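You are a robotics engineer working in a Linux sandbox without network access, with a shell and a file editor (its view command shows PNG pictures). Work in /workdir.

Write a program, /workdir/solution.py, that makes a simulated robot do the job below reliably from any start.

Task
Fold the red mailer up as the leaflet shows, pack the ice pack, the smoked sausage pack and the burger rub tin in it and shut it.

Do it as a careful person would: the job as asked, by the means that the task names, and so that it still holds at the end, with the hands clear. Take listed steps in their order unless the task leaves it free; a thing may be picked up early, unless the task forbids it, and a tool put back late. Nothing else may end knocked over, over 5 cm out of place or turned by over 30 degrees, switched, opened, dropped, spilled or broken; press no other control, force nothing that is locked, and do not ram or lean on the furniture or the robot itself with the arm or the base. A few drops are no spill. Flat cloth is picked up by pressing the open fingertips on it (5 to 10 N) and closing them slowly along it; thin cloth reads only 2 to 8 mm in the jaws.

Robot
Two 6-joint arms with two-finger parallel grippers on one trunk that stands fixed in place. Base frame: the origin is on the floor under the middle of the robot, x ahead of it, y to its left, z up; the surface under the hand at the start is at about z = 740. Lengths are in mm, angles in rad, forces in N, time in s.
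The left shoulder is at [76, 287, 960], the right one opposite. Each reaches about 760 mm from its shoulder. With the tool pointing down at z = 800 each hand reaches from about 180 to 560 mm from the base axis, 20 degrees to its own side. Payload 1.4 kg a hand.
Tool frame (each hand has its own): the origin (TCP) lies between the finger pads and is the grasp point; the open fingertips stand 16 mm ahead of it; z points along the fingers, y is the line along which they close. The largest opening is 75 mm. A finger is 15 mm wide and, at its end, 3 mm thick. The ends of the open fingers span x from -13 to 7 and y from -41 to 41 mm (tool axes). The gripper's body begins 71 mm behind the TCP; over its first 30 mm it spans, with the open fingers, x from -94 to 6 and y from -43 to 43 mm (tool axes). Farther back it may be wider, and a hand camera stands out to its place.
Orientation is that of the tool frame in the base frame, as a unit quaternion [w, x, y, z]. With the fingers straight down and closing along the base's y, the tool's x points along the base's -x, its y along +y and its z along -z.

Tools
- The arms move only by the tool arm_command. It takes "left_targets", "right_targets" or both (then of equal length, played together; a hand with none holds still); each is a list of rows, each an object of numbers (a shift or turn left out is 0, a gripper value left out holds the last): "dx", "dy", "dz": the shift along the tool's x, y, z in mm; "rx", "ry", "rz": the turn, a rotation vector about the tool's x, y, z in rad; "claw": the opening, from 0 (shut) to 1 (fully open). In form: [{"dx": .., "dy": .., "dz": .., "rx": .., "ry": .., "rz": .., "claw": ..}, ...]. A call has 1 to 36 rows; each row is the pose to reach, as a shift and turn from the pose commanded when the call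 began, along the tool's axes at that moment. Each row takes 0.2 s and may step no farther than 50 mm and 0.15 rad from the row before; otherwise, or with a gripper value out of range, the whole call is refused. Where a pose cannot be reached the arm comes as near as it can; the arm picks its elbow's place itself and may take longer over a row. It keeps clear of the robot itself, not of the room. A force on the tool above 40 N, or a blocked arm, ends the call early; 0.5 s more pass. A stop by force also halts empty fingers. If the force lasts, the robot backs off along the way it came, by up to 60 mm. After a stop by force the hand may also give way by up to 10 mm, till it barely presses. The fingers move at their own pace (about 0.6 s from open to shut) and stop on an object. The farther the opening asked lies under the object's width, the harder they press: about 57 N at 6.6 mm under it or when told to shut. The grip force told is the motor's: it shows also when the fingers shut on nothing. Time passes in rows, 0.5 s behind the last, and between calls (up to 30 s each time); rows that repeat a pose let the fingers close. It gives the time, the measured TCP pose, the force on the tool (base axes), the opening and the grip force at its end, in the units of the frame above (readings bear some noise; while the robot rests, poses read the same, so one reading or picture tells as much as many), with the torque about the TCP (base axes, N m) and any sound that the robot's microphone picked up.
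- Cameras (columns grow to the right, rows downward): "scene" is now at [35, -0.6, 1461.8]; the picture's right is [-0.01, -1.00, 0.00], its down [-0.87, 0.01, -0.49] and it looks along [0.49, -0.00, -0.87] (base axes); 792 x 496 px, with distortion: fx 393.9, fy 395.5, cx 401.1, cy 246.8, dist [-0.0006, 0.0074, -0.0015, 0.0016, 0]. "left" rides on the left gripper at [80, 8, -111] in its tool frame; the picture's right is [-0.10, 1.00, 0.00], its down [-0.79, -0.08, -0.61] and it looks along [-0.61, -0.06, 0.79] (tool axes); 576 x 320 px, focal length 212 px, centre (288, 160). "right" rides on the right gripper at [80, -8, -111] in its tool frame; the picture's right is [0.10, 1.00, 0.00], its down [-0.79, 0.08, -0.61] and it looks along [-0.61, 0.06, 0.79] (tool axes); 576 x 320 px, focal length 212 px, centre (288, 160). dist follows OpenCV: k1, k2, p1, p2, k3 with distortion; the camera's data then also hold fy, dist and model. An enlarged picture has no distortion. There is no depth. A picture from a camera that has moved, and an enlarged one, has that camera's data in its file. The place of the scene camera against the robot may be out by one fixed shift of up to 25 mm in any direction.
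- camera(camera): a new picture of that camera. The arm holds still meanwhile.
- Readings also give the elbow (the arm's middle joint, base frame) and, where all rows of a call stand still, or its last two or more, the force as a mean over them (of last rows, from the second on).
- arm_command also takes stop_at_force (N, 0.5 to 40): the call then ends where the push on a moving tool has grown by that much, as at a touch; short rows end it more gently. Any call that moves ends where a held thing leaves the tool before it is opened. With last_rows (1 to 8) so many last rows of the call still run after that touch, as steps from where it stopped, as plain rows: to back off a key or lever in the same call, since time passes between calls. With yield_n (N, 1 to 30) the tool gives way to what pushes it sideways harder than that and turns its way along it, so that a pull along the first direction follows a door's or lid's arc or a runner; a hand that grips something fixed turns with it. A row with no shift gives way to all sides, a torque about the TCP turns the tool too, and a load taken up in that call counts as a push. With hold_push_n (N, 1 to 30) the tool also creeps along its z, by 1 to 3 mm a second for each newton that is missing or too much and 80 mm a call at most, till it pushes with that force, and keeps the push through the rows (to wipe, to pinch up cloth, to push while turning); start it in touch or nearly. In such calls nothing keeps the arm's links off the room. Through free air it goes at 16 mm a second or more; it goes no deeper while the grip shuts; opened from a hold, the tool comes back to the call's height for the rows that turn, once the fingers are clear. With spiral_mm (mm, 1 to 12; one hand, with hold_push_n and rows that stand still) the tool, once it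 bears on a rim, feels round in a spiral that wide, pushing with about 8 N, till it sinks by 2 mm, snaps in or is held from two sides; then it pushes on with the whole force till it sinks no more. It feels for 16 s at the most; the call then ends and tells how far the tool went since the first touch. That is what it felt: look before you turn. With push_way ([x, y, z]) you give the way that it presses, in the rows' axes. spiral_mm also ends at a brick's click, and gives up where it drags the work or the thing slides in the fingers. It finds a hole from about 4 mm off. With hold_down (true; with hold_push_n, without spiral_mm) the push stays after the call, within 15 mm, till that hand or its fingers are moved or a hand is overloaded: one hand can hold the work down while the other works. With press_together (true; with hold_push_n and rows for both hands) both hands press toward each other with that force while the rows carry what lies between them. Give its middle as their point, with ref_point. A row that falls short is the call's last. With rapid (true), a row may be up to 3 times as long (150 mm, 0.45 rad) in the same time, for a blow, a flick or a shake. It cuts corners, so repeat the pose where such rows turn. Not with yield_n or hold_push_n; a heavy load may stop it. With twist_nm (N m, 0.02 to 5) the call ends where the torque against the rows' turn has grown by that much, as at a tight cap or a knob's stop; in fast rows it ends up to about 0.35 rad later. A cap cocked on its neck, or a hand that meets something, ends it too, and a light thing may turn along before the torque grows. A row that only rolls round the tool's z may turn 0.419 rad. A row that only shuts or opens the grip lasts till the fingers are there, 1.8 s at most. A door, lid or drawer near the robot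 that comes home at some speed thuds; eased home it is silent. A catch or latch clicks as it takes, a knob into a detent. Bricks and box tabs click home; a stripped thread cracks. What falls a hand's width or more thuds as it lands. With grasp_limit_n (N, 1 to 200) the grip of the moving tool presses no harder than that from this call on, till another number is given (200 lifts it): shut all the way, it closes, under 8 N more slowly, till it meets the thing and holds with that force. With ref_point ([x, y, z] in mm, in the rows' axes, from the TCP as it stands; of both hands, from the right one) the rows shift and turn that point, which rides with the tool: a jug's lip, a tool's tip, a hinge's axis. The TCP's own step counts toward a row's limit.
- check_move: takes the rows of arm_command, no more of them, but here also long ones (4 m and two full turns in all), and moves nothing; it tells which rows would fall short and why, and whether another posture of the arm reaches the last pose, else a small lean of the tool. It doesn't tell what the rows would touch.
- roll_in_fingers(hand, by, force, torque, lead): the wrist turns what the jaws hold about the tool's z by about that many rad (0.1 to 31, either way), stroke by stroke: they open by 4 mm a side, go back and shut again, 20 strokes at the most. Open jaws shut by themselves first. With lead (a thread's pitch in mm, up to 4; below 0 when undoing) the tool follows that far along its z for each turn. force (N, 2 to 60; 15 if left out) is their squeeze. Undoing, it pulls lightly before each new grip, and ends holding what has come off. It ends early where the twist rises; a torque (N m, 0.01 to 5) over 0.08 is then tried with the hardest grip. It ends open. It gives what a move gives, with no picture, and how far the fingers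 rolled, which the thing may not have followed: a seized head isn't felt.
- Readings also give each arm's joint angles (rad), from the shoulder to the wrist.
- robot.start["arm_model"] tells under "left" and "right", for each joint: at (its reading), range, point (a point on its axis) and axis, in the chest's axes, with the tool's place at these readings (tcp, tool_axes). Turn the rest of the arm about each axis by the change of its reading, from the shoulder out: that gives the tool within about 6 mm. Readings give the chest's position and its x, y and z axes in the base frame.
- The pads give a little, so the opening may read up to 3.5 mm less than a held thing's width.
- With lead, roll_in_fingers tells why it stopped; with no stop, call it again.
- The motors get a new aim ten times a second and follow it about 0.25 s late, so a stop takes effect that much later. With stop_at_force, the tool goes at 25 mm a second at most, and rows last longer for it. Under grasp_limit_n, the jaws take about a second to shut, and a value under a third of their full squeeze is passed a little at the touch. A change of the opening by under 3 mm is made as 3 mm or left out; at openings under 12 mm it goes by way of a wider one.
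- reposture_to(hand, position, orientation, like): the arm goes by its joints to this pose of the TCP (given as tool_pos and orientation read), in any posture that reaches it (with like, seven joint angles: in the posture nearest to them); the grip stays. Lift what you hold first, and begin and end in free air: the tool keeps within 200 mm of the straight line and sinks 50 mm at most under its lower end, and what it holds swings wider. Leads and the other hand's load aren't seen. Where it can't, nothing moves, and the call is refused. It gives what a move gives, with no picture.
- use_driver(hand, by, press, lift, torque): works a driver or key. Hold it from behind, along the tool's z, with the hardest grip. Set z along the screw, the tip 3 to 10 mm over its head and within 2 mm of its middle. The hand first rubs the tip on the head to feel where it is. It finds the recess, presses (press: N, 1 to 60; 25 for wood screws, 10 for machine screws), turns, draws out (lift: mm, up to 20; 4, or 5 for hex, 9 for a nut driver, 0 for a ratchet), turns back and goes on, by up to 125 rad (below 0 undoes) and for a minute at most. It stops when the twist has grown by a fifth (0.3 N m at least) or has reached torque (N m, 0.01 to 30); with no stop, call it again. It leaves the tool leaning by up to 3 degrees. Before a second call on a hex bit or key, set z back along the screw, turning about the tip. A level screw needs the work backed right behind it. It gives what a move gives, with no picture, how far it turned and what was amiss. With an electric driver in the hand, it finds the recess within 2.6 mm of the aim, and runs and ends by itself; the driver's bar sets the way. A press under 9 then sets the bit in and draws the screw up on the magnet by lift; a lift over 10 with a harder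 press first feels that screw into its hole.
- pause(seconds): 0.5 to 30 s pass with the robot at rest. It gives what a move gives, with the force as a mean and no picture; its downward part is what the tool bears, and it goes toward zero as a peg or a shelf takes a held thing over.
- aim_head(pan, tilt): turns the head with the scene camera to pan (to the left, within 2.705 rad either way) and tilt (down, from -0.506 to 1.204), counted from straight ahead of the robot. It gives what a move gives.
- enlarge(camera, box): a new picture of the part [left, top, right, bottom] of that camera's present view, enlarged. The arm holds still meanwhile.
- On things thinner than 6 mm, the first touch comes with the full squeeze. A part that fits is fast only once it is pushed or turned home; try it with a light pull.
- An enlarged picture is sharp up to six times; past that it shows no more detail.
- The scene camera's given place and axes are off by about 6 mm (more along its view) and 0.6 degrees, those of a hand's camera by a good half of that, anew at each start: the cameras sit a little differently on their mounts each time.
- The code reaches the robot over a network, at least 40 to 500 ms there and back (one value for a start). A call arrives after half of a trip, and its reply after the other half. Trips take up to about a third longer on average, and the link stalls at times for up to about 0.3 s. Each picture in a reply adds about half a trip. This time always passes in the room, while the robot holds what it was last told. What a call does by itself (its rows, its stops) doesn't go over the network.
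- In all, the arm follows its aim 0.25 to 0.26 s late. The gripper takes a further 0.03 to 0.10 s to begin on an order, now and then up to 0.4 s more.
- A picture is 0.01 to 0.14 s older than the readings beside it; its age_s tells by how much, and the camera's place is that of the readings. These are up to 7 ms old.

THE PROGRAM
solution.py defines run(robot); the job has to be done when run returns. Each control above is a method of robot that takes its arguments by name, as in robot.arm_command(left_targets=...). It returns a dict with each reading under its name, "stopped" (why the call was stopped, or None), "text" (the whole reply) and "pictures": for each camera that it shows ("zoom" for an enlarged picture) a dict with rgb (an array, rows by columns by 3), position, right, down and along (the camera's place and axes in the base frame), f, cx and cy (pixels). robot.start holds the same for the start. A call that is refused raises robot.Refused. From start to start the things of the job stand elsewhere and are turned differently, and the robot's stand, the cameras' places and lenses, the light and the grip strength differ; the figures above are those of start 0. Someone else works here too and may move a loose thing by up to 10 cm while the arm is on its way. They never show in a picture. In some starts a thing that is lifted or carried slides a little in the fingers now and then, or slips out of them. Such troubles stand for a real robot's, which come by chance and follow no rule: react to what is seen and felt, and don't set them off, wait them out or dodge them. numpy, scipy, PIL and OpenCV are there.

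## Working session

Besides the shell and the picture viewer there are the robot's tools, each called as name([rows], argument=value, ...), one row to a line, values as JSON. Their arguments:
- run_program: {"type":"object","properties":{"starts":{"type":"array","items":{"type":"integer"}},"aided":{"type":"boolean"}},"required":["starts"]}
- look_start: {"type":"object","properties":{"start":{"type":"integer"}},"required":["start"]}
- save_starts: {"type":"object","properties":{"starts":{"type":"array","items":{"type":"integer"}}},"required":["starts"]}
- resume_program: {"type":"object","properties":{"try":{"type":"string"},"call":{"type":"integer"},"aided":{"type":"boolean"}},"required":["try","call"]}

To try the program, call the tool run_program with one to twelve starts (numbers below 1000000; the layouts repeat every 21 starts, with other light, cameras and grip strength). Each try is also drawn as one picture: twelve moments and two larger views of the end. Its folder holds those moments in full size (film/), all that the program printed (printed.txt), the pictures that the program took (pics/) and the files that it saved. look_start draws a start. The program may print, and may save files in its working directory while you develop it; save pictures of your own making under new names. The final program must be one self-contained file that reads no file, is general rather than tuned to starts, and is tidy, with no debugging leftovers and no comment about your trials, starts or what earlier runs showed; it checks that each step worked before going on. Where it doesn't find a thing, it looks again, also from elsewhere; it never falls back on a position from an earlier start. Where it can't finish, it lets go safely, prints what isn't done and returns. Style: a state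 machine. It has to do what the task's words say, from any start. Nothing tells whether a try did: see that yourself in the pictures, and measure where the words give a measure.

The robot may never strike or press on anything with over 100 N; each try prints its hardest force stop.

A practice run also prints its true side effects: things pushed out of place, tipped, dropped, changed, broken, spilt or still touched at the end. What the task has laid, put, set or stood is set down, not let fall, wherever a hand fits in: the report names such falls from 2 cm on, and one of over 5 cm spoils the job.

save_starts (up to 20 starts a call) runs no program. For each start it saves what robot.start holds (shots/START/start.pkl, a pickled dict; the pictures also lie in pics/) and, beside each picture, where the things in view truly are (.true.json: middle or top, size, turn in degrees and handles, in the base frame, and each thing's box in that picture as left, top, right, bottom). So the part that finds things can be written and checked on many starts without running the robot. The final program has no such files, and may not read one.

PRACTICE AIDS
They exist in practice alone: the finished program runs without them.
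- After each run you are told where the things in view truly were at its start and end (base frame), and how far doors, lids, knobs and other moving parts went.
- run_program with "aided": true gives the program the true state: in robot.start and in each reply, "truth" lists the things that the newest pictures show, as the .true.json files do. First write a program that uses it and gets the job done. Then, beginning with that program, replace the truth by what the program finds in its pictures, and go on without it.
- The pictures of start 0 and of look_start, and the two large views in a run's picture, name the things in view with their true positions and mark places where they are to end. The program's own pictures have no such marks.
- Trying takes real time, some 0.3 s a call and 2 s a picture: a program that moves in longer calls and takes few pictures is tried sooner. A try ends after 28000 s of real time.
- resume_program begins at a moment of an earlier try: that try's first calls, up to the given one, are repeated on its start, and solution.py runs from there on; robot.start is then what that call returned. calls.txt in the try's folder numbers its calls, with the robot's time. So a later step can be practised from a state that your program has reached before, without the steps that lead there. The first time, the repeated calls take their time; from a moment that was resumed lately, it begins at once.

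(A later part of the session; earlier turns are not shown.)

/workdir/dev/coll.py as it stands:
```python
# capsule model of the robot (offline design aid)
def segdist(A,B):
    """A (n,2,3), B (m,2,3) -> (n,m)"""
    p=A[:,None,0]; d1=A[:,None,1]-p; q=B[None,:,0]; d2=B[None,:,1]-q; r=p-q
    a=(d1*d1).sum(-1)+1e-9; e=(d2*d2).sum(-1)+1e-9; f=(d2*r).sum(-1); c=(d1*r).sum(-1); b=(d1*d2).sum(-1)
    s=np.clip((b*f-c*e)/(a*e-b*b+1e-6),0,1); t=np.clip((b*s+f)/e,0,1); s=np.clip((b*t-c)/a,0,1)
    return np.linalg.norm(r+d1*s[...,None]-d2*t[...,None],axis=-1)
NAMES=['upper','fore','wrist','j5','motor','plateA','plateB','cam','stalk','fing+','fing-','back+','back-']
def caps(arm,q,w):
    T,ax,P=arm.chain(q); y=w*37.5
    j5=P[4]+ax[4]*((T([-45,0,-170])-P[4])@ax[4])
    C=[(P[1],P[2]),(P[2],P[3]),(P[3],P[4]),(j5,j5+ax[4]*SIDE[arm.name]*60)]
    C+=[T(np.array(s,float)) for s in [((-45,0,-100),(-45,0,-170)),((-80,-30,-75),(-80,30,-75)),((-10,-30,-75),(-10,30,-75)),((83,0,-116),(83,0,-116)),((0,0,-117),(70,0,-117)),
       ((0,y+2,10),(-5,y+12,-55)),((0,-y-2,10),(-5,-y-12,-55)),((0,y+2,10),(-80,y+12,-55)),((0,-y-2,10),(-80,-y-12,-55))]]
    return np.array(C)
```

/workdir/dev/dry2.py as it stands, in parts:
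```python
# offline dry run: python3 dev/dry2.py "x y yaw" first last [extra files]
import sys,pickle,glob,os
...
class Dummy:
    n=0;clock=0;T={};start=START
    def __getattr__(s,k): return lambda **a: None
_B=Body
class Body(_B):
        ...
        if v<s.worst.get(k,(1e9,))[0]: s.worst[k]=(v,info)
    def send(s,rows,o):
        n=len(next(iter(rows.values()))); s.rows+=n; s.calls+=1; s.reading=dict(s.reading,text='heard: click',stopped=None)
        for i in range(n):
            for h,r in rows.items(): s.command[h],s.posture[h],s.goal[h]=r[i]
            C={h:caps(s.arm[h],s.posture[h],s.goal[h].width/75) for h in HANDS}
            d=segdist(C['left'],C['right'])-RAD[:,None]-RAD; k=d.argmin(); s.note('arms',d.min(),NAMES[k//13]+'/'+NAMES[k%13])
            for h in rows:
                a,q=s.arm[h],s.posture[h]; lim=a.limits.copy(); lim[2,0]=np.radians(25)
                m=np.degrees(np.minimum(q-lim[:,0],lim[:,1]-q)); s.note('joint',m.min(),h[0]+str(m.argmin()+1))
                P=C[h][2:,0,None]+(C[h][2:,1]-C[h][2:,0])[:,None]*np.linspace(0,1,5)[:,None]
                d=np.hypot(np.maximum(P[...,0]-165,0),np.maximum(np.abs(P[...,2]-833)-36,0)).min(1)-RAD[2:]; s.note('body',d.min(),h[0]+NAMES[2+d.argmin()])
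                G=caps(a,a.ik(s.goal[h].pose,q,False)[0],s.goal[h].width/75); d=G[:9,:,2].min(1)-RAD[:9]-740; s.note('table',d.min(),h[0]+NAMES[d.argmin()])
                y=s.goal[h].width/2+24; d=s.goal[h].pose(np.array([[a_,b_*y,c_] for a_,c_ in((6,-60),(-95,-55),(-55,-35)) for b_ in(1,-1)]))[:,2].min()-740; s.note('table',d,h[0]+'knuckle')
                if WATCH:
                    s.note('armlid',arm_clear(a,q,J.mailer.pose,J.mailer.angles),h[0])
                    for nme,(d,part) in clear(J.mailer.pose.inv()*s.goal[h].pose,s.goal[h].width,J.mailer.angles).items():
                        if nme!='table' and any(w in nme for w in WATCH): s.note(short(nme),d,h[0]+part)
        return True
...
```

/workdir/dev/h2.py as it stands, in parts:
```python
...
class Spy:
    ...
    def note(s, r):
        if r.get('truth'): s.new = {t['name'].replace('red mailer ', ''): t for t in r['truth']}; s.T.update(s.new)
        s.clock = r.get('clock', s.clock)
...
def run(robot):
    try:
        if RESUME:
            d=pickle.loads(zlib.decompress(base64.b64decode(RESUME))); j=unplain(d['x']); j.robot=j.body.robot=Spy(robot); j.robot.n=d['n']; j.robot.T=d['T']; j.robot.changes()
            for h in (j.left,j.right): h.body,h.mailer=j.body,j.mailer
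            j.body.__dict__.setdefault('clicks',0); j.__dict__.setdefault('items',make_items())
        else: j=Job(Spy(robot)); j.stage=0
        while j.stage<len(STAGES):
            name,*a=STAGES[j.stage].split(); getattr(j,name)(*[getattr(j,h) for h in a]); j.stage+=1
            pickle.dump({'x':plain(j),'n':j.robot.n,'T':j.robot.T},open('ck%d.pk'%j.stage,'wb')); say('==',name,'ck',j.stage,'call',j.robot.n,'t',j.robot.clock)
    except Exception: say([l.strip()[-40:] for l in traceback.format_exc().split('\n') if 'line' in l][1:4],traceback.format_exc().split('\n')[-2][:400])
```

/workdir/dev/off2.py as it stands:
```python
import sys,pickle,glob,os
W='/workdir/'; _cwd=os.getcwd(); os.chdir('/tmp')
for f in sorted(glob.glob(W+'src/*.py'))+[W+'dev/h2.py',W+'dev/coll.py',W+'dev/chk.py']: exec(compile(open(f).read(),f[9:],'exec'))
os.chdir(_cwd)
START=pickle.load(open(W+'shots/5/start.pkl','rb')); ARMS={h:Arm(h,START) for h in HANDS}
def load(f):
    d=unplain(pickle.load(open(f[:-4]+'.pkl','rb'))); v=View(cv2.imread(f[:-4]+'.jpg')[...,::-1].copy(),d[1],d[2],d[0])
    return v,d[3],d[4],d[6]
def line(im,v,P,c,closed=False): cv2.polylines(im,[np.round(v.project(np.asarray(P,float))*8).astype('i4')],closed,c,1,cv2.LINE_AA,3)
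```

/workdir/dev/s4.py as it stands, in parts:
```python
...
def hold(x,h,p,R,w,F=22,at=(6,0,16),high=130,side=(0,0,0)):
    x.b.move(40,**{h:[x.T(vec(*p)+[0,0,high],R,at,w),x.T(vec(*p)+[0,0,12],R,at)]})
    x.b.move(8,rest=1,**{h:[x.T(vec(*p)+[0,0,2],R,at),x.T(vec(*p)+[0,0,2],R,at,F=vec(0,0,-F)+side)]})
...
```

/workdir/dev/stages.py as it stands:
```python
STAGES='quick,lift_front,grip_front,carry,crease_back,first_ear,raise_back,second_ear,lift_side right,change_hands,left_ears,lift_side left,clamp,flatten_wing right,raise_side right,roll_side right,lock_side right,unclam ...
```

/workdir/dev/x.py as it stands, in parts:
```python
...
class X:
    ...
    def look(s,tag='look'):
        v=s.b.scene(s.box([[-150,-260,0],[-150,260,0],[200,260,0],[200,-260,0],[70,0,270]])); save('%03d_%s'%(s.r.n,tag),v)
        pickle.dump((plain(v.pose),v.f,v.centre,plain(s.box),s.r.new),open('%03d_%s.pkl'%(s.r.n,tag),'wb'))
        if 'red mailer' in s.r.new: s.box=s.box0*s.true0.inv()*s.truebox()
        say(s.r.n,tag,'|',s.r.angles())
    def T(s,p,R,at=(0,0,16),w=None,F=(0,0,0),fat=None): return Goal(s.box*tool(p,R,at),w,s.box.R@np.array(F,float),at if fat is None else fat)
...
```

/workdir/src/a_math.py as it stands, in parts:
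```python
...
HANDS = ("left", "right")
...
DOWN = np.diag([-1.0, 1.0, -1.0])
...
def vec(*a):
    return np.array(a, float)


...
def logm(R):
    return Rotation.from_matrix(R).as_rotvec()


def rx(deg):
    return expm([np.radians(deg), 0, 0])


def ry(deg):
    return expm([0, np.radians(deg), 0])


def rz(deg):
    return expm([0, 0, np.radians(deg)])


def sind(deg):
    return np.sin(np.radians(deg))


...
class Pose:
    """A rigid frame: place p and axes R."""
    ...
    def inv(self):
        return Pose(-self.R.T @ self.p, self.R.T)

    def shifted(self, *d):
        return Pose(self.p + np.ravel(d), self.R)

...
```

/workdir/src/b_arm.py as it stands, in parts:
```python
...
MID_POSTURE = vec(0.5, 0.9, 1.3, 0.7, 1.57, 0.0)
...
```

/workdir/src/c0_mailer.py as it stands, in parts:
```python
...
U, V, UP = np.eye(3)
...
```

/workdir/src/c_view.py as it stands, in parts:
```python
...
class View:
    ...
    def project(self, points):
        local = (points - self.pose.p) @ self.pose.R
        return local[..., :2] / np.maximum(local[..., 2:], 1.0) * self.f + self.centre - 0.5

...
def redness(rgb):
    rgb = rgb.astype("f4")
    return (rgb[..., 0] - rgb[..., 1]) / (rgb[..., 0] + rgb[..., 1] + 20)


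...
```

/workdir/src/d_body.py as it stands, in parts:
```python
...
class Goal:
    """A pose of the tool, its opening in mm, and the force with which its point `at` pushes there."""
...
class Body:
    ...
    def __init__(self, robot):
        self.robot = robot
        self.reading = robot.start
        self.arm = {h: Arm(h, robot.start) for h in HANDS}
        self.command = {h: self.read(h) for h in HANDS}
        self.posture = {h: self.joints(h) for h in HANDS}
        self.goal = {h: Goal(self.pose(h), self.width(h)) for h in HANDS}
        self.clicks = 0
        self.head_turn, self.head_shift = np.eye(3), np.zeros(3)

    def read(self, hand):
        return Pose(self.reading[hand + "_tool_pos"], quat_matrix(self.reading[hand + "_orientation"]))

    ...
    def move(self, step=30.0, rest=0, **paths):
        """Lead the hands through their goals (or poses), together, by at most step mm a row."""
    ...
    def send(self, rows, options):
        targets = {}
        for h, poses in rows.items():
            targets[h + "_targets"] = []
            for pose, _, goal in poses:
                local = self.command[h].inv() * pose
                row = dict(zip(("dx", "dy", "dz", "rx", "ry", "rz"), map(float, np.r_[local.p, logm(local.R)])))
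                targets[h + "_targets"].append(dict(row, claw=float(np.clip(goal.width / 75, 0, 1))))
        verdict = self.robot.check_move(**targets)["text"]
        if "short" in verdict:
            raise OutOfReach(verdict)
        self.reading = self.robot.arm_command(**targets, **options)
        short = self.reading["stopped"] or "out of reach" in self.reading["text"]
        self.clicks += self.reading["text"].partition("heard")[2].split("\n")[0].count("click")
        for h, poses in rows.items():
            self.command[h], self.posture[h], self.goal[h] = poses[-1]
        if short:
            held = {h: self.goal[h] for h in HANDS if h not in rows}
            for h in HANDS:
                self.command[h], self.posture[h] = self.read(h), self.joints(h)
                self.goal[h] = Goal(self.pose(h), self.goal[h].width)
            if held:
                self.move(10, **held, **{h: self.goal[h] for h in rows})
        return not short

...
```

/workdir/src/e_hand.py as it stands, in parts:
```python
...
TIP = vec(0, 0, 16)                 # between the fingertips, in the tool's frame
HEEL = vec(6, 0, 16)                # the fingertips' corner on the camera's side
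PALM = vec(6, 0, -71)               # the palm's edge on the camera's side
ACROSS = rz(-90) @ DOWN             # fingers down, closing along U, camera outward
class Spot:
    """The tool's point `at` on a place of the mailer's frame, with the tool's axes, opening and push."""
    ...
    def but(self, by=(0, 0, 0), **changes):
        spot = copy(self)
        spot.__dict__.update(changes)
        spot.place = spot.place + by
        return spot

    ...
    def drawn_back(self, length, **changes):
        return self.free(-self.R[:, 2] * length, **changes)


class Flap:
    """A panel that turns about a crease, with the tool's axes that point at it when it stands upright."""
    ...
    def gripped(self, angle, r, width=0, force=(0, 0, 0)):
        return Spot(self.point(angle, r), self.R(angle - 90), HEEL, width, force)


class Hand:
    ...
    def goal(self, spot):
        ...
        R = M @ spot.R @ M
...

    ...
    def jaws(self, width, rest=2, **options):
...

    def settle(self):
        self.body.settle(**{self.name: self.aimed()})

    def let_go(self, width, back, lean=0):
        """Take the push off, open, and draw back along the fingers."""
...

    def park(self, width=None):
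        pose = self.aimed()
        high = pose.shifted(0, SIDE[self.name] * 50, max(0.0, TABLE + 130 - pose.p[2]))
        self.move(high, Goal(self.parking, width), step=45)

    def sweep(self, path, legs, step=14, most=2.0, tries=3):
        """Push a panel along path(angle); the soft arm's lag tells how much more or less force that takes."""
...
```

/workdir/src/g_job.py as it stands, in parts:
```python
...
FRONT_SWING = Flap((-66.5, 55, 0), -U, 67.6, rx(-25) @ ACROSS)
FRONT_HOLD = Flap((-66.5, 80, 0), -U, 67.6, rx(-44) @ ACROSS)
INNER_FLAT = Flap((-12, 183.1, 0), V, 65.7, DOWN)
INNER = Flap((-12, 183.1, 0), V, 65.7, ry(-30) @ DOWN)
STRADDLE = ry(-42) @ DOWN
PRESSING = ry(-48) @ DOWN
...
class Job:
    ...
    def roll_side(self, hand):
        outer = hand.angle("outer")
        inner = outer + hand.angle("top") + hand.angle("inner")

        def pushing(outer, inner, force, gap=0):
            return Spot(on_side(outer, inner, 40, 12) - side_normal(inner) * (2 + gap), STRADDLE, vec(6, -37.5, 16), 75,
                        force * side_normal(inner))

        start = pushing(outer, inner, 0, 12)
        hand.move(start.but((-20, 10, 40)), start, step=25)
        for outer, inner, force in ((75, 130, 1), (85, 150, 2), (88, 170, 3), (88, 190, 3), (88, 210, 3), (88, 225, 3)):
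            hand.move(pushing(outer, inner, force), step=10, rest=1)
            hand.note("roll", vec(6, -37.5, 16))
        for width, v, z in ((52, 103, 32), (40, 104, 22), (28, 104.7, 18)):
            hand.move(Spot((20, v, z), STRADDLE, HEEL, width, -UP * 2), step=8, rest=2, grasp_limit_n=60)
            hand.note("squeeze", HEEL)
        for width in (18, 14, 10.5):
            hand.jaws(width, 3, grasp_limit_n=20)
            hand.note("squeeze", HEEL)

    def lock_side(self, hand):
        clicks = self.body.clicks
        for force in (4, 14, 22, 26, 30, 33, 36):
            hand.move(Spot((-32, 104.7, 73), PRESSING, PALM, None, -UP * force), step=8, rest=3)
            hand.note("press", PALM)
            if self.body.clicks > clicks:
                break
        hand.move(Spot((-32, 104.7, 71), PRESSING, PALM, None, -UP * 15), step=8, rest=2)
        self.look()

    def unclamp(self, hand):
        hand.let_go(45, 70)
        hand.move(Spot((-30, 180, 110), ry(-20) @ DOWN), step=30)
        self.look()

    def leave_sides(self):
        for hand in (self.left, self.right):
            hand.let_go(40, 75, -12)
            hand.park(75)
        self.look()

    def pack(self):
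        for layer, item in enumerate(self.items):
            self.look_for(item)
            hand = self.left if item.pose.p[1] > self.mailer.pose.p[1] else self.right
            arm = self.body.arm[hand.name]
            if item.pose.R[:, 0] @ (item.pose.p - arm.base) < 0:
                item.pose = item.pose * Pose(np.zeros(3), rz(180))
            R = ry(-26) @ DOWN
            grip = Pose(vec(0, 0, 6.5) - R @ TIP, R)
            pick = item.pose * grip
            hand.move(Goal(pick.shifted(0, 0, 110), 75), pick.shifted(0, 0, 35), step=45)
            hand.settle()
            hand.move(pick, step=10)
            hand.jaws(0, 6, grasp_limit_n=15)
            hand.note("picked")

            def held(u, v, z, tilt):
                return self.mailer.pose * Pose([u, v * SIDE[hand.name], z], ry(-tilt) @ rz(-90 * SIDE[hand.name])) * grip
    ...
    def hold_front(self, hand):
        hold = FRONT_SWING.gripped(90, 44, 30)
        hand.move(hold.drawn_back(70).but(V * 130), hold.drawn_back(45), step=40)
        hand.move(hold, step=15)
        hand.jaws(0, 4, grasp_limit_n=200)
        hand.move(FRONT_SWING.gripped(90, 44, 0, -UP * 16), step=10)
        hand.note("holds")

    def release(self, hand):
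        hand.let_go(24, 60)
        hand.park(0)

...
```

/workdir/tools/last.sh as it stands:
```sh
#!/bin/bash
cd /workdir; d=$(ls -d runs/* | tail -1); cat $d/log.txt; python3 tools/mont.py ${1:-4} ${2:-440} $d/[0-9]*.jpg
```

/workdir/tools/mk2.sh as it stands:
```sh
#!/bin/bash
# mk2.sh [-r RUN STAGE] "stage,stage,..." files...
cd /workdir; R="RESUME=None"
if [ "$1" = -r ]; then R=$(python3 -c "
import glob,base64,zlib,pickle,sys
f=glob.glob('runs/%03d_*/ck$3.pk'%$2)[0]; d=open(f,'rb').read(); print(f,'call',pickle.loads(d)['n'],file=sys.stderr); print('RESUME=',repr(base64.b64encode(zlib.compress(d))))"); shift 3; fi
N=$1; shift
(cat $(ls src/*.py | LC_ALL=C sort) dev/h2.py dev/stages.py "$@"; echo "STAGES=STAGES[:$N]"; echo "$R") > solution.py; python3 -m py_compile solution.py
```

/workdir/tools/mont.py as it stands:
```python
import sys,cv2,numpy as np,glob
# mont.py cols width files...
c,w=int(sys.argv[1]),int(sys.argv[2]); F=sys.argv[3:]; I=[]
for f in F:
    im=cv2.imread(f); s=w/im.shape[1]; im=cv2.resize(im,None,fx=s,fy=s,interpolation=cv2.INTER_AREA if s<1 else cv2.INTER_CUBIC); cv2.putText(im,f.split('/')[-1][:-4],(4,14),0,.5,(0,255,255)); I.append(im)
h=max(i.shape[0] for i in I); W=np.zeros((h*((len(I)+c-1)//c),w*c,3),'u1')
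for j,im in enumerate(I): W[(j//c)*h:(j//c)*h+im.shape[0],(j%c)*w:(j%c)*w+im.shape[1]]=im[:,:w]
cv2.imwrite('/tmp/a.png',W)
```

```bash
cd /workdir && python3 - <<'E'
p='src/d_body.py'; s=open(p).read()
a=s.index("    def send("); b=s.index("        verdict = self.robot.check_move")
s=s[:a]+'''    def row(self, hand, pose, width):
        local = self.command[hand].inv() * pose
        row = dict(zip(("dx", "dy", "dz", "rx", "ry", "rz"), map(float, np.r_[local.p, logm(local.R)])))
        return dict(row, claw=float(np.clip(width / 75, 0, 1)))

    def reaches(self, hand, poses, spare=6):
        """Whether the open hand can go through these poses, with some degrees to spare in every joint."""
        arm, q, rows = self.arm[hand], MID_POSTURE, []
        try:
            for pose in poses:
                aim, q = arm.aim(pose, q, np.zeros(6))
                if min((q - arm.limits[:, 0]).min(), (arm.limits[:, 1] - q).min(), q[2] - 0.4) < np.radians(spare):
                    return False
                rows.append(self.row(hand, aim, 75))
        except OutOfReach:
            return False
        return "short" not in self.robot.check_move(**{hand + "_targets": rows})["text"]

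    def send(self, rows, options):
        targets = {h + "_targets": [self.row(h, pose, goal.width) for pose, _, goal in poses] for h, poses in rows.items()}
'''+s[b:]
open(p,'w').write(s)
p='src/g_job.py'; s=open(p).read()
a=s.index("            arm = self.body.arm[hand.name]\n            if item.pose.R"); b=s.index("            pick = item.pose * grip")
s=s[:a]+"            grip = self.choose_grip(hand, item)\n"+s[b:]
s=s.replace("    def pack(self):",'''    def choose_grip(self, hand, item):
        """The tool's pose in the item's frame. That frame is turned so that the camera is on its -x side."""
        if item.pose.R[:, 0] @ (item.pose.p - self.body.arm[hand.name].base) < 0:
            item.pose = item.pose * Pose(np.zeros(3), rz(180))
        for lean in (26, 16, 38, 48):
            R = ry(-lean) @ DOWN
            grip = Pose(vec(0, 0, 4 + 6 * sind(lean)) - R @ TIP, R)
            for turn in (0, 180):
                pose = item.pose * Pose(np.zeros(3), rz(turn))
                if self.body.reaches(hand.name, [(pose * grip).shifted(0, 0, z) for z in (110, -5)]):
                    item.pose = pose
                    return grip
        return None

    def pack(self):''')
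s=s.replace("INNER_FLAT =","FRONT_LOW = Flap((-66.5, 48, 0), -U, 67.6, rx(-54) @ ACROSS)\nINNER_FLAT =")
s=s.replace('''        hold = FRONT_SWING.gripped(90, 44, 30)
        hand.move(hold.drawn_back(70).but(V * 130), hold.drawn_back(45), step=40)''','''        hold = FRONT_LOW.gripped(90, 47, 30)
        hand.move(hold.but((0, 150, 70)), hold.but(UP * 40), step=40)''')
s=s.replace("hand.move(FRONT_SWING.gripped(90, 44, 0, -UP * 16), step=10)","hand.move(FRONT_LOW.gripped(90, 47, 0, -UP * 16), step=10)")
s=s.replace('''        hand.let_go(24, 60)
        hand.park(0)''','''        hand.let_go(24, 0)
        hand.move(FRONT_LOW.gripped(90, 92, 24), FRONT_LOW.gripped(90, 110, 24).but(V * 150), step=30)
        hand.park(0)''')
s=s.replace("            hand.let_go(40, 75, -12)\n","            hand.let_go(40, 0)\n            hand.move(Spot((-10, 105, 85), STRADDLE, HEEL), Spot((-20, 230, 110), ry(-25) @ DOWN), step=25)\n")
s=s.replace("        hand.let_go(45, 70)\n        hand.move(Spot((-30, 180, 110), ry(-20) @ DOWN), step=30)","        hand.let_go(45, 0)\n        hand.move(Spot((-10, 105, 85), STRADDLE, HEEL), Spot((-20, 200, 100), ry(-25) @ DOWN), step=25)")
open(p,'w').write(s)
p='dev/dry2.py'; s=open(p).read()
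s=s.replace("def __getattr__(s,k): return lambda **a: None","def __getattr__(s,k): return lambda **a: {'text':''}")
open(p,'w').write(s)
E
WATCH='right top','left top' python3 dev/dry2.py "388 20 3" 17 31 | grep -v -e pinch -e "r tuck" -e press -e squeeze; tools/mk2.sh -r 47 15 32
```

```text
box 388 20 3
   look joint=8(l4)
17 unclamp left 26
18 raise_side left 78
   l roll Ltop=10(ltip+)
   l roll Ltop=0(ltip+)
   l roll Ltop=-3(lfin+)!!
19 roll_side left 53
   look body=21(lcam) Ltop=4(lplate)
20 lock_side left 38
   look joint=8(r4) Ltop=-3(lplate)!!
21 leave_sides 63
   r picked joint=10(r4)
   r placed armlid=7(r)
   look joint=8(r4) armlid=8(r)
   l picked joint=16(l4) body=-3(lcam)!!
   l lifted body=-3(lcam)!!
   l placed armlid=9(l)
   look joint=8(l4) armlid=10(l)
   r picked joint=12(r4)
   r placed armlid=7(r)
   look joint=8(r4) armlid=8(r)
22 pack 279
23 crease_tuck 65
   look joint=8(r4)
   l holds joint=9(l4)
25 hold_front left 29
   r sweep 90 lag -0.0 f 3.1 joint=7(r4)
26 fold_wing right 60
   end joint=2(l6)!!
27 release left 31
28 hold_front right 33
   l sweep 90 lag -0.0 f 3.1 joint=7(l4)
29 fold_wing left 60
   end joint=6(r6)
30 release right 31runs/047_start5/ck15.pk call 288
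```

resume_program(try="runs/047_start5", call=288, aided=true)

```text
start 5: the program ran to its end; ended at 664 s after 250 calls; force stops 1, the hardest at 41 N; side effects: none; picture: runs/049_start5/film.png
truly, at the start (base frame, mm): red mailer middle [392.0, 21.0, 741.0], turned -81.0 degrees; ice pack middle [523.0, -243.0, 749.0], turned 84.0 degrees; red mailer inside top [396.0, 22.0, 743.0], turned -81.0 degrees; smoked sausage pack middle [309.0, 390.0, 749.0], turned 0.0 degrees; burger rub tin middle [394.0, -354.0, 749.0], turned -58.0 degrees; red mailer right front ear middle [317.0, -128.0, 741.0], turned to -0.0 degrees (shut 90.0, open 0.0); red mailer right wall top middle [422.0, -156.0, 741.0], turned to 0.0 degrees (shut 90.0, open 0.0); red mailer right inner wall middle [428.0, -192.0, 741.0], turned to 0.0 degrees (shut 90.0, open 0.0); red mailer right outer wall middle [416.0, -119.0, 741.0], turned to 0.0 degrees (shut 90.0, open 0.0); red mailer left front ear middle [272.0, 138.0, 741.0], turned to -0.0 degrees (shut 90.0, open 0.0); red mailer left outer wall middle [369.0, 162.0, 741.0], turned to 0.0 degrees (shut 90.0, open 0.0); red mailer left wall top middle [363.0, 199.0, 741.0], turned to 0.0 degrees (shut 90.0, open 0.0); red mailer right back ear middle [513.0, -96.0, 741.0], turned to 0.0 degrees (shut 90.0, open 0.0); red mailer front wall middle [293.0, 5.0, 741.0], turned to 0.0 degrees (shut 90.0, open 0.0); red mailer left inner wall middle [357.0, 235.0, 741.0], turned to 0.0 degrees (shut 90.0, open 0.0); red mailer left back ear middle [468.0, 171.0, 741.0], turned to 0.0 degrees (shut 90.0, open 0.0)
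truly, at the end (base frame, mm): red mailer middle [357.0, 1.0, 741.0], turned -94.0 degrees; ice pack middle [350.0, -2.0, 752.0], turned 87.0 degrees; red mailer inside top [361.0, 0.0, 743.0], turned -94.0 degrees; smoked sausage pack middle [355.0, -14.0, 770.0], turned -94.0 degrees; burger rub tin middle [351.0, -5.0, 788.0], turned 87.0 degrees; red mailer right wall top middle [346.0, -159.0, 790.0], turned to 37.4 degrees (shut 90.0, open 0.0); red mailer right inner wall middle [348.0, -130.0, 807.0], turned to 76.6 degrees (shut 90.0, open 0.0); red mailer left inner wall middle [367.0, 151.0, 811.0], turned to 60.9 degrees (shut 90.0, open 0.0); red mailer left wall top middle [368.0, 168.0, 781.0], turned to 31.2 degrees (shut 90.0, open 0.0); red mailer right outer wall middle [347.0, -133.0, 764.0], turned to 41.1 degrees (shut 90.0, open 0.0); red mailer right front ear middle [296.0, -99.0, 784.0], turned to 92.9 degrees (shut 90.0, open 0.0); red mailer right lid wing middle [486.0, -131.0, 855.0], turned to -2.4 degrees (shut 90.0, open 0.0); red mailer right back ear middle [407.0, -108.0, 785.0], turned to 90.7 degrees (shut 90.0, open 0.0); red mailer left outer wall middle [366.0, 138.0, 760.0], turned to 31.9 degrees (shut 90.0, open 0.0)
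truly, parts that move: red mailer right front ear turns from 90 (shut) to 0 (open) degrees: -0 at the start, -0 to 160.6 on the way, 92.9 at the end; red mailer right wall top turns from 90 (shut) to 0 (open) degrees: 0 at the start, -0.6 to 69.4 on the way, 37.4 at the end; red mailer right inner wall turns from 90 (shut) to 0 (open) degrees: 0 at the start, 0 to 139.9 on the way, 76.6 at the end; red mailer right outer wall turns from 90 (shut) to 0 (open) degrees: 0 at the start, 0 to 90.5 on the way, 41.1 at the end; red mailer left front ear turns from 90 (shut) to 0 (open) degrees: -0 at the start, -0 to 172 on the way, 99.9 at the end; red mailer left outer wall turns from 90 (shut) to 0 (open) degrees: 0 at the start, -0.1 to 90.4 on the way, 31.9 at the end; red mailer left wall top turns from 90 (shut) to 0 (open) degrees: 0 at the start, -1.3 to 69.5 on the way, 31.2 at the end; red mailer right back ear turns from 90 (shut) to 0 (open) degrees: 0 at the start, 0 to 152.3 on the way, 90.7 at the end
```

```bash
cd /workdir; tools/last.sh 4 400 | grep -v -e "l sweep" -e "r tuck at" | head -95
```

```text
292 r roll at 12,100,104 err 0,-1,-2 F -1,1,0 w75/0 | Router=74 Rtop=4 Rinner=59
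294 r roll at 9,77,95 err -3,-1,-2 F -2,2,1 w75/0 | Router=84 Rinner=67
296 r roll at 8,72,79 err -4,5,-4 F -1,1,2 w75/0 | Rtop=8 Rinner=85
298 r roll at 9,73,67 err -3,8,-2 F 1,-1,3 w75/0 | Rtop=10 Rinner=100
300 r roll at 13,72,61 err 1,3,7 F -2,-0,5 w75/0 | RBear=90 Rinner=105
302 r roll at 21,70,58 err 9,-5,13 F 0,-2,4 w75/0 | Rinner=107
304 r squeeze at 32,89,49 err 12,-14,17 F -2,0,3 w52/0 | Rinner=112
306 r squeeze at 33,93,40 err 13,-11,18 F -0,-0,5 w40/0 | RFear=90 Router=87 Rtop=8 Rinner=127
308 r squeeze at 32,96,32 err 12,-9,14 F 1,-1,5 w26/8 | Router=90 Rtop=12 Rinner=140
310 r squeeze at 32,97,31 err 12,-7,13 F -0,1,5 w23/15 | Rtop=20 Rinner=137
312 r squeeze at 31,98,31 err 11,-7,13 F 3,0,3 w19/15 | Rtop=29 Rinner=134
314 r squeeze at 31,100,31 err 11,-5,13 F 1,-2,4 w16/15 | Rtop=35 Rinner=131
== roll_side ck 16 call 314 t 400.1
316 r press at -30,102,85 err 2,-3,12 F -7,3,12 w13/14 | Rtop=45 Rinner=128
318 r press at -30,103,78 err 2,-2,5 F -3,1,17 w11/5 | Rtop=52 Rinner=124
320 r press at -31,103,76 err 1,-2,3 F -1,1,24 w11/3 | Rtop=56 Rinner=122
  STOP 322 stopped in row 1 (right hand): the held thing left the tool; the commanded pose is now the measured one
324 r press at -28,101,80 err -2,0,-1 F -1,1,3 w11/2 | @382,21,741,4 t0
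326 r press at -35,105,71 err -3,0,-2 F 1,-3,26 w10/0 | Rtop=62 Rinner=116
328 r press at -35,105,70 err -3,0,-3 F 2,-3,29 w10/0 | Rtop=64 Rinner=114
330 r press at -36,105,69 err -4,-0,-4 F 4,-2,31 w10/0 | Rtop=66 Rinner=112
333 look Rtop=68
== lock_side ck 17 call 333 t 420.4
342 look LFear=80 Rinner=110
== unclamp ck 18 call 342 t 429.1
354 l jam at -11,227,12 err -4,1,-1 F 2,1,-0 w24/1 | back=84
356 l grab at -11,204,42 err -4,1,-1 F -1,1,1 w2/29 | Ltop=10 Linner=51
358 l bent at -11,174,50 err -5,2,-3 F -1,1,0 w2/29 | Louter=2 Linner=87
366 l swung at -11,84,118 err -4,-5,-1 F -0,3,1 w2/29 | 
375 look LBear=91 Louter=49 Ltop=2 Linner=48
== raise_side ck 19 call 375 t 467.0
379 l roll at 8,101,102 err -4,1,-4 F -1,1,-1 w75/0 | Louter=75 Linner=60
381 l roll at 6,78,91 err -6,1,-6 F -1,2,1 w75/0 | Louter=87 Ltop=5 Linner=68
383 l roll at 5,73,77 err -7,6,-7 F 0,1,2 w75/0 | Louter=89 Ltop=8 Linner=83
385 l roll at 5,74,62 err -7,8,-7 F -0,1,4 w75/0 | Ltop=10 Linner=104
387 l roll at 11,70,55 err -1,1,0 F -0,-0,3 w75/0 | LFear=88 LBear=88 Louter=83 Linner=112
389 l roll at 15,69,53 err 3,-6,7 F 0,-3,4 w75/0 | 
391 l squeeze at 21,94,34 err 1,-9,2 F -0,-0,2 w52/0 | Louter=88 Linner=128
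393 l squeeze at 19,95,25 err -1,-9,3 F -0,-0,3 w41/0 | LFear=90 LBear=90 Louter=90 Linner=136
395 l squeeze at 19,97,23 err -1,-8,5 F -2,1,6 w28/4 | Ltop=24 Linner=132
397 l squeeze at 19,101,22 err -1,-3,4 F -1,0,4 w19/5 | Ltop=42 Linner=126
399 l squeeze at 18,103,21 err -2,-1,3 F -2,1,4 w15/5 | Ltop=48 Linner=124
401 l squeeze at 18,104,20 err -2,-0,2 F 0,0,4 w12/7 | Ltop=54 Linner=122
== roll_side ck 20 call 401 t 495.6
403 l press at -38,106,78 err -6,1,5 F -5,2,14 w11/1 | Ltop=63 Linner=115
  STOP 405 stopped in row 2 (left hand): the held thing left the tool; the commanded pose is now the measured one
407 l press at -36,105,79 err -0,0,-0 F -1,0,0 w11/1 | Ltop=61 Linner=117 Rtop=65 Rinner=114 @385,20,742,4 t0
409 l press at -38,109,74 err -6,5,1 F -3,-1,27 w11/0 | Ltop=67 Linner=112 Rinner=112
411 l press at -40,111,71 err -8,6,-2 F -4,0,31 w11/1 | Ltop=69 Linner=109 Rtop=68
413 l press at -40,112,71 err -8,7,-2 F -3,2,32 w11/1 | Rinner=110
415 l press at -40,113,71 err -8,8,-2 F -3,0,36 w11/2 | 
  STOP 417 stopped in row 2 (left hand): the force on the tool passed its limit at 41 N (the readings are from after the stop); the commanded pose is now the measured one
  TEXT 417 ["left hand out of reach, approached as far as the arm can: row 1 (row 1: the arm would meet the robot's body; short by 4.0 mm and 0.017 rad)"]
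419 l press at -34,106,78 err -1,0,-1 F -1,-1,2 w11/1 | Ltop=64 Linner=114 Rtop=65 Rinner=113
422 look Ltop=69 Linner=110
== lock_side ck 21 call 422 t 516.2
443 look front=65 back=60 lid=-1 LFear=87 LBear=87 Louter=50 Ltop=37 Linner=71 RFear=86 RBear=86 Router=52 Rtop=34 Rinner=68 @357,1,741,-4 t0
== leave_sides ck 22 call 443 t 539.4
454 r picked at 182,231,2 err -4,-0,-4 F -1,1,0 w55/17 | 
456 r lifted at 180,231,81 err -5,-0,-13 F -3,-0,-3 w55/16 | ice@526,-243,828,82 t2
468 r placed at -7,4,11 err -9,4,-3 F -4,3,3 w55/16 | RFear=93 RBear=88 Rinner=71 ice@350,-2,756,87 t8
475 look Router=31 Rtop=32 Rinner=63 ice@350,-3,752,87 t0
489 l picked at -85,392,7 err -10,8,2 F 0,0,0 w42/13 | smo@310,397,749,-1 t0
491 l lifted at -85,389,91 err -10,5,-3 F -1,0,-2 w42/14 | smo@309,396,832,-1 t1
503 l placed at -1,0,29 err -3,0,-1 F -1,0,7 w41/13 | back=58 LFear=100 LBear=92 Louter=52 smo@355,-14,773,-94 t8
510 look Louter=32 Ltop=31 Linner=61 smo@355,-14,770,-94 t0
519 r picked at 58,354,6 err -4,2,-1 F -0,-0,1 w54/15 | 
521 r lifted at 57,354,89 err -5,3,-6 F 4,-1,-2 w54/14 | bur@392,-354,832,-58 t1
531 r placed at -5,2,47 err -7,2,-2 F -1,1,3 w54/14 | RBear=91 Router=41 Rtop=37 Rinner=77 bur@351,-5,790,87 t6
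538 look bur@351,-5,788,87 t0
== pack ck 23 call 538 t 662.8
['"solution.py", line 1068, in crease_tuck', 'File "solution.py", line 661, in move', 'File "solution.py", line 490, in move'] <run_path>.OutOfReach: the right arm is too short
```

```bash
cd /workdir && cat > /tmp/r2.py <<'E'
exec(open('/workdir/dev/off2.py').read())
ims=[]
for f,s in (('047_start5/180',1),('047_start5/115',-1),('047_start5/133',-1)):
    v,box,ang,hands=load(W+'runs/%s_scene.jpg'%f); us=np.arange(70,-70,-.25); vs=np.arange(120,85,-.25)*s
    P=np.stack(np.meshgrid(us,vs,[2.8],indexing='ij'),-1)[:,:,0]; px=v.project(box(P)).astype('f4'); im=cv2.remap(v.rgb,px[...,0],px[...,1],cv2.INTER_CUBIC)
    r=redness(im)[(np.abs(us-35)<10)].mean(0); g=im[(np.abs(us-35)<10)].astype(float).mean(0)[:,0]
    print(f,v.f,v.pose.p); print(np.c_[np.abs(vs),g][40:100:2].T.round(1)); ims.append(im)
cv2.imwrite('/tmp/a.png',np.hstack(ims)[...,::-1])
E
python3 /tmp/r2.py
```

```text
047_start5/180 [927.7 927.7] [  32.6    0.1 1464.4]
[[110.  109.5 109.  108.5 108.  107.5 107.  106.5 106.  105.5 105.  104.5 104.  103.5 103.  102.5 102.  101.5 101.  100.5 100.   99.5  99.   98.5  98.   97.5  97.   96.5  96.   95.5]
 [165.1 163.5 161.7 159.8 158.4 158.3 159.3 161.3 162.6 161.9 161.  157.9 144.1 120.  100.9  94.5  90.8  87.4  85.1  85.9  90.5 103.6 122.4 142.7 159.  169.4 173.4 176.  176.9 176.4]]
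047_start5/115 [916.7 916.7] [  32.6    0.1 1464.4]
[[110.  109.5 109.  108.5 108.  107.5 107.  106.5 106.  105.5 105.  104.5 104.  103.5 103.  102.5 102.  101.5 101.  100.5 100.   99.5  99.   98.5  98.   97.5  97.   96.5  96.   95.5]
 [155.2 152.9 150.7 150.1 151.  152.5 153.5 153.6 152.8 152.5 149.9 136.8 116.3  98.6  89.   84.8  81.8  78.7  78.3  81.7  92.1 111.4 134.3 152.2 161.9 167.7 171.2 172.2 172.3 172.6]]
047_start5/133 [927.7 927.7] [  32.6    0.1 1464.4]
[[110.  109.5 109.  108.5 108.  107.5 107.  106.5 106.  105.5 105.  104.5 104.  103.5 103.  102.5 102.  101.5 101.  100.5 100.   99.5  99.   98.5  98.   97.5  97.   96.5  96.   95.5]
 [154.3 152.4 151.7 152.4 153.1 153.3 153.4 153.7 152.8 148.2 134.9 113.7  94.8  88.4  87.7  84.2  81.4  83.2  89.6 102.9 121.7 140.  154.5 163.3 168.3 169.6 169.6 170.4 171.9 173. ]]
```

View /tmp/a.png

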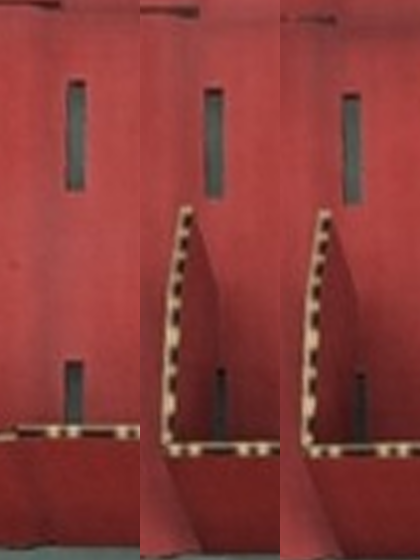

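```bash
cd /workdir; python3 - <<'E'
p='src/g_job.py'; s=open(p).read()
s=s.replace('''        for width in (18, 14, 10.5):
            hand.jaws(width, 3, grasp_limit_n=20)
''','''        for width in (18, 13, 9):
            hand.jaws(width, 3, grasp_limit_n=14)
''')
a=s.index("        clicks = self.body.clicks\n"); b=s.index("    def unclamp")
s=s[:a]+'''        def press(force, z=73):
            hand.move(Spot((-32, 104.7, z), PRESSING, PALM, None, -UP * force), step=8, rest=3)
            hand.note("press", PALM)

        clicks = self.body.clicks
        for width in (None, 8, 9.5):
            if width:
                press(2)
                hand.jaws(16)
                hand.jaws(width, 5)
            for force in (4, 14, 22, 26, 30, 33):
                if self.body.clicks == clicks:
                    press(force)
            if self.body.clicks > clicks:
                break
        press(15, 71)
        self.look()

'''+s[b:]
s=s.replace("Spot((-20, 200, 100), ry(-25) @ DOWN), step=25)\n","Spot((-20, 200, 100), ry(-25) @ DOWN), step=25)\n        self.body.resync(hand.name)\n")
open(p,'w').write(s)
p='src/e_hand.py'; s=open(p).read()
s=s.replace("Goal(self.parking, width), step=45)\n","Goal(self.parking, width), step=45)\n        self.body.resync(self.name)\n")
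open(p,'w').write(s)
p='src/d_body.py'; s=open(p).read()
s=s.replace("        self.clicks = 0\n","        self.clicks = 0\n        self.adrift = set()\n")
s=s.replace("        if short:\n","        if short:\n            self.adrift = set(HANDS)\n")
s=s.replace("    def settle(",'''    def resync(self, hand):
        """After a stop the robot's aim is known only roughly: set it anew. The hand has to be in free air."""
        if hand in self.adrift:
            pose = self.command[hand]
            self.reading = self.robot.reposture_to(
                hand=hand, position=pose.p.tolist(), orientation=np.roll(Rotation.from_matrix(pose.R).as_quat(), 1).tolist(),
                like=self.reading[hand + "_joint angles"])
            self.adrift.discard(hand)

    def settle(''')
open(p,'w').write(s)
p='dev/h2.py'; s=open(p).read()
s=s.replace("j.body.__dict__.setdefault('clicks',0);","j.body.__dict__.setdefault('clicks',0); j.body.__dict__.setdefault('adrift',set());")
open(p,'w').write(s)
E
tools/mk2.sh -r 47 15 32
```

```text
runs/047_start5/ck15.pk call 288
```

resume_program(try="runs/047_start5", call=288, aided=true)

```text
start 5: the program ran to its end; ended at 872 s after 397 calls; force stops 0; side effects: order box right side is still touched; order box back is still touched; picture: runs/050_start5/film.png
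truly, at the start (base frame, mm): red mailer middle [392.0, 21.0, 741.0], turned -81.0 degrees; ice pack middle [523.0, -243.0, 749.0], turned 84.0 degrees; red mailer inside top [396.0, 22.0, 743.0], turned -81.0 degrees; smoked sausage pack middle [309.0, 390.0, 749.0], turned 0.0 degrees; burger rub tin middle [394.0, -354.0, 749.0], turned -58.0 degrees; red mailer right front ear middle [317.0, -128.0, 741.0], turned to -0.0 degrees (shut 90.0, open 0.0); red mailer right wall top middle [422.0, -156.0, 741.0], turned to 0.0 degrees (shut 90.0, open 0.0); red mailer right inner wall middle [428.0, -192.0, 741.0], turned to 0.0 degrees (shut 90.0, open 0.0); red mailer right outer wall middle [416.0, -119.0, 741.0], turned to 0.0 degrees (shut 90.0, open 0.0); red mailer left front ear middle [272.0, 138.0, 741.0], turned to -0.0 degrees (shut 90.0, open 0.0); red mailer left outer wall middle [369.0, 162.0, 741.0], turned to 0.0 degrees (shut 90.0, open 0.0); red mailer left wall top middle [363.0, 199.0, 741.0], turned to 0.0 degrees (shut 90.0, open 0.0); red mailer right back ear middle [513.0, -96.0, 741.0], turned to 0.0 degrees (shut 90.0, open 0.0); red mailer front wall middle [293.0, 5.0, 741.0], turned to 0.0 degrees (shut 90.0, open 0.0); red mailer left inner wall middle [357.0, 235.0, 741.0], turned to 0.0 degrees (shut 90.0, open 0.0); red mailer left back ear middle [468.0, 171.0, 741.0], turned to 0.0 degrees (shut 90.0, open 0.0)
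truly, at the end (base frame, mm): red mailer middle [265.0, 41.0, 741.0], turned -113.0 degrees; ice pack middle [282.0, 31.0, 752.0], turned 79.0 degrees; red mailer inside top [269.0, 40.0, 743.0], turned -113.0 degrees; smoked sausage pack middle [287.0, 28.0, 770.0], turned -99.0 degrees; burger rub tin middle [289.0, 29.0, 788.0], turned 81.0 degrees; red mailer right lid wing middle [258.0, -82.0, 873.0], turned to 41.8 degrees (shut 90.0, open 0.0); red mailer right wall top middle [224.0, -56.0, 810.0], turned to 79.0 degrees (shut 90.0, open 0.0); red mailer right inner wall middle [226.0, -52.0, 777.0], turned to 100.3 degrees (shut 90.0, open 0.0); red mailer right outer wall middle [223.0, -59.0, 776.0], turned to 89.7 degrees (shut 90.0, open 0.0); red mailer back wall middle [326.0, 16.0, 776.0], turned to 91.1 degrees (shut 90.0, open 0.0); red mailer lid middle [319.0, 19.0, 874.0], turned to 5.0 degrees (shut 90.0, open 0.0); red mailer right front ear middle [191.0, -42.0, 774.0], turned to 89.6 degrees (shut 90.0, open 0.0); red mailer left lid wing middle [348.0, 132.0, 873.0], turned to 40.9 degrees (shut 90.0, open 0.0); red mailer front wall middle [204.0, 67.0, 775.0], turned to 90.5 degrees (shut 90.0, open 0.0); red mailer left wall top middle [306.0, 138.0, 810.0], turned to 79.0 degrees (shut 90.0, open 0.0); red mailer tuck flap middle [293.0, 30.0, 961.0], turned to 36.6 degrees (shut 90.0, open 0.0)
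truly, parts that move: red mailer right front ear turns from 90 (shut) to 0 (open) degrees: -0 at the start, -0 to 92.6 on the way, 89.6 at the end; red mailer right wall top turns from 90 (shut) to 0 (open) degrees: 0 at the start, 0 to 80.3 on the way, 79 at the end; red mailer right inner wall turns from 90 (shut) to 0 (open) degrees: 0 at the start, 0 to 140 on the way, 100.3 at the end; red mailer right outer wall turns from 90 (shut) to 0 (open) degrees: 0 at the start, 0 to 90.5 on the way, 89.7 at the end; red mailer left front ear turns from 90 (shut) to 0 (open) degrees: -0 at the start, -0 to 92 on the way, 89.6 at the end; red mailer left outer wall turns from 90 (shut) to 0 (open) degrees: 0 at the start, -0.1 to 90.5 on the way, 89.7 at the end; red mailer left wall top turns from 90 (shut) to 0 (open) degrees: 0 at the start, -0.8 to 80.3 on the way, 79 at the end; red mailer right back ear turns from 90 (shut) to 0 (open) degrees: 0 at the start, 0 to 90.2 on the way, 89.6 at the end
```

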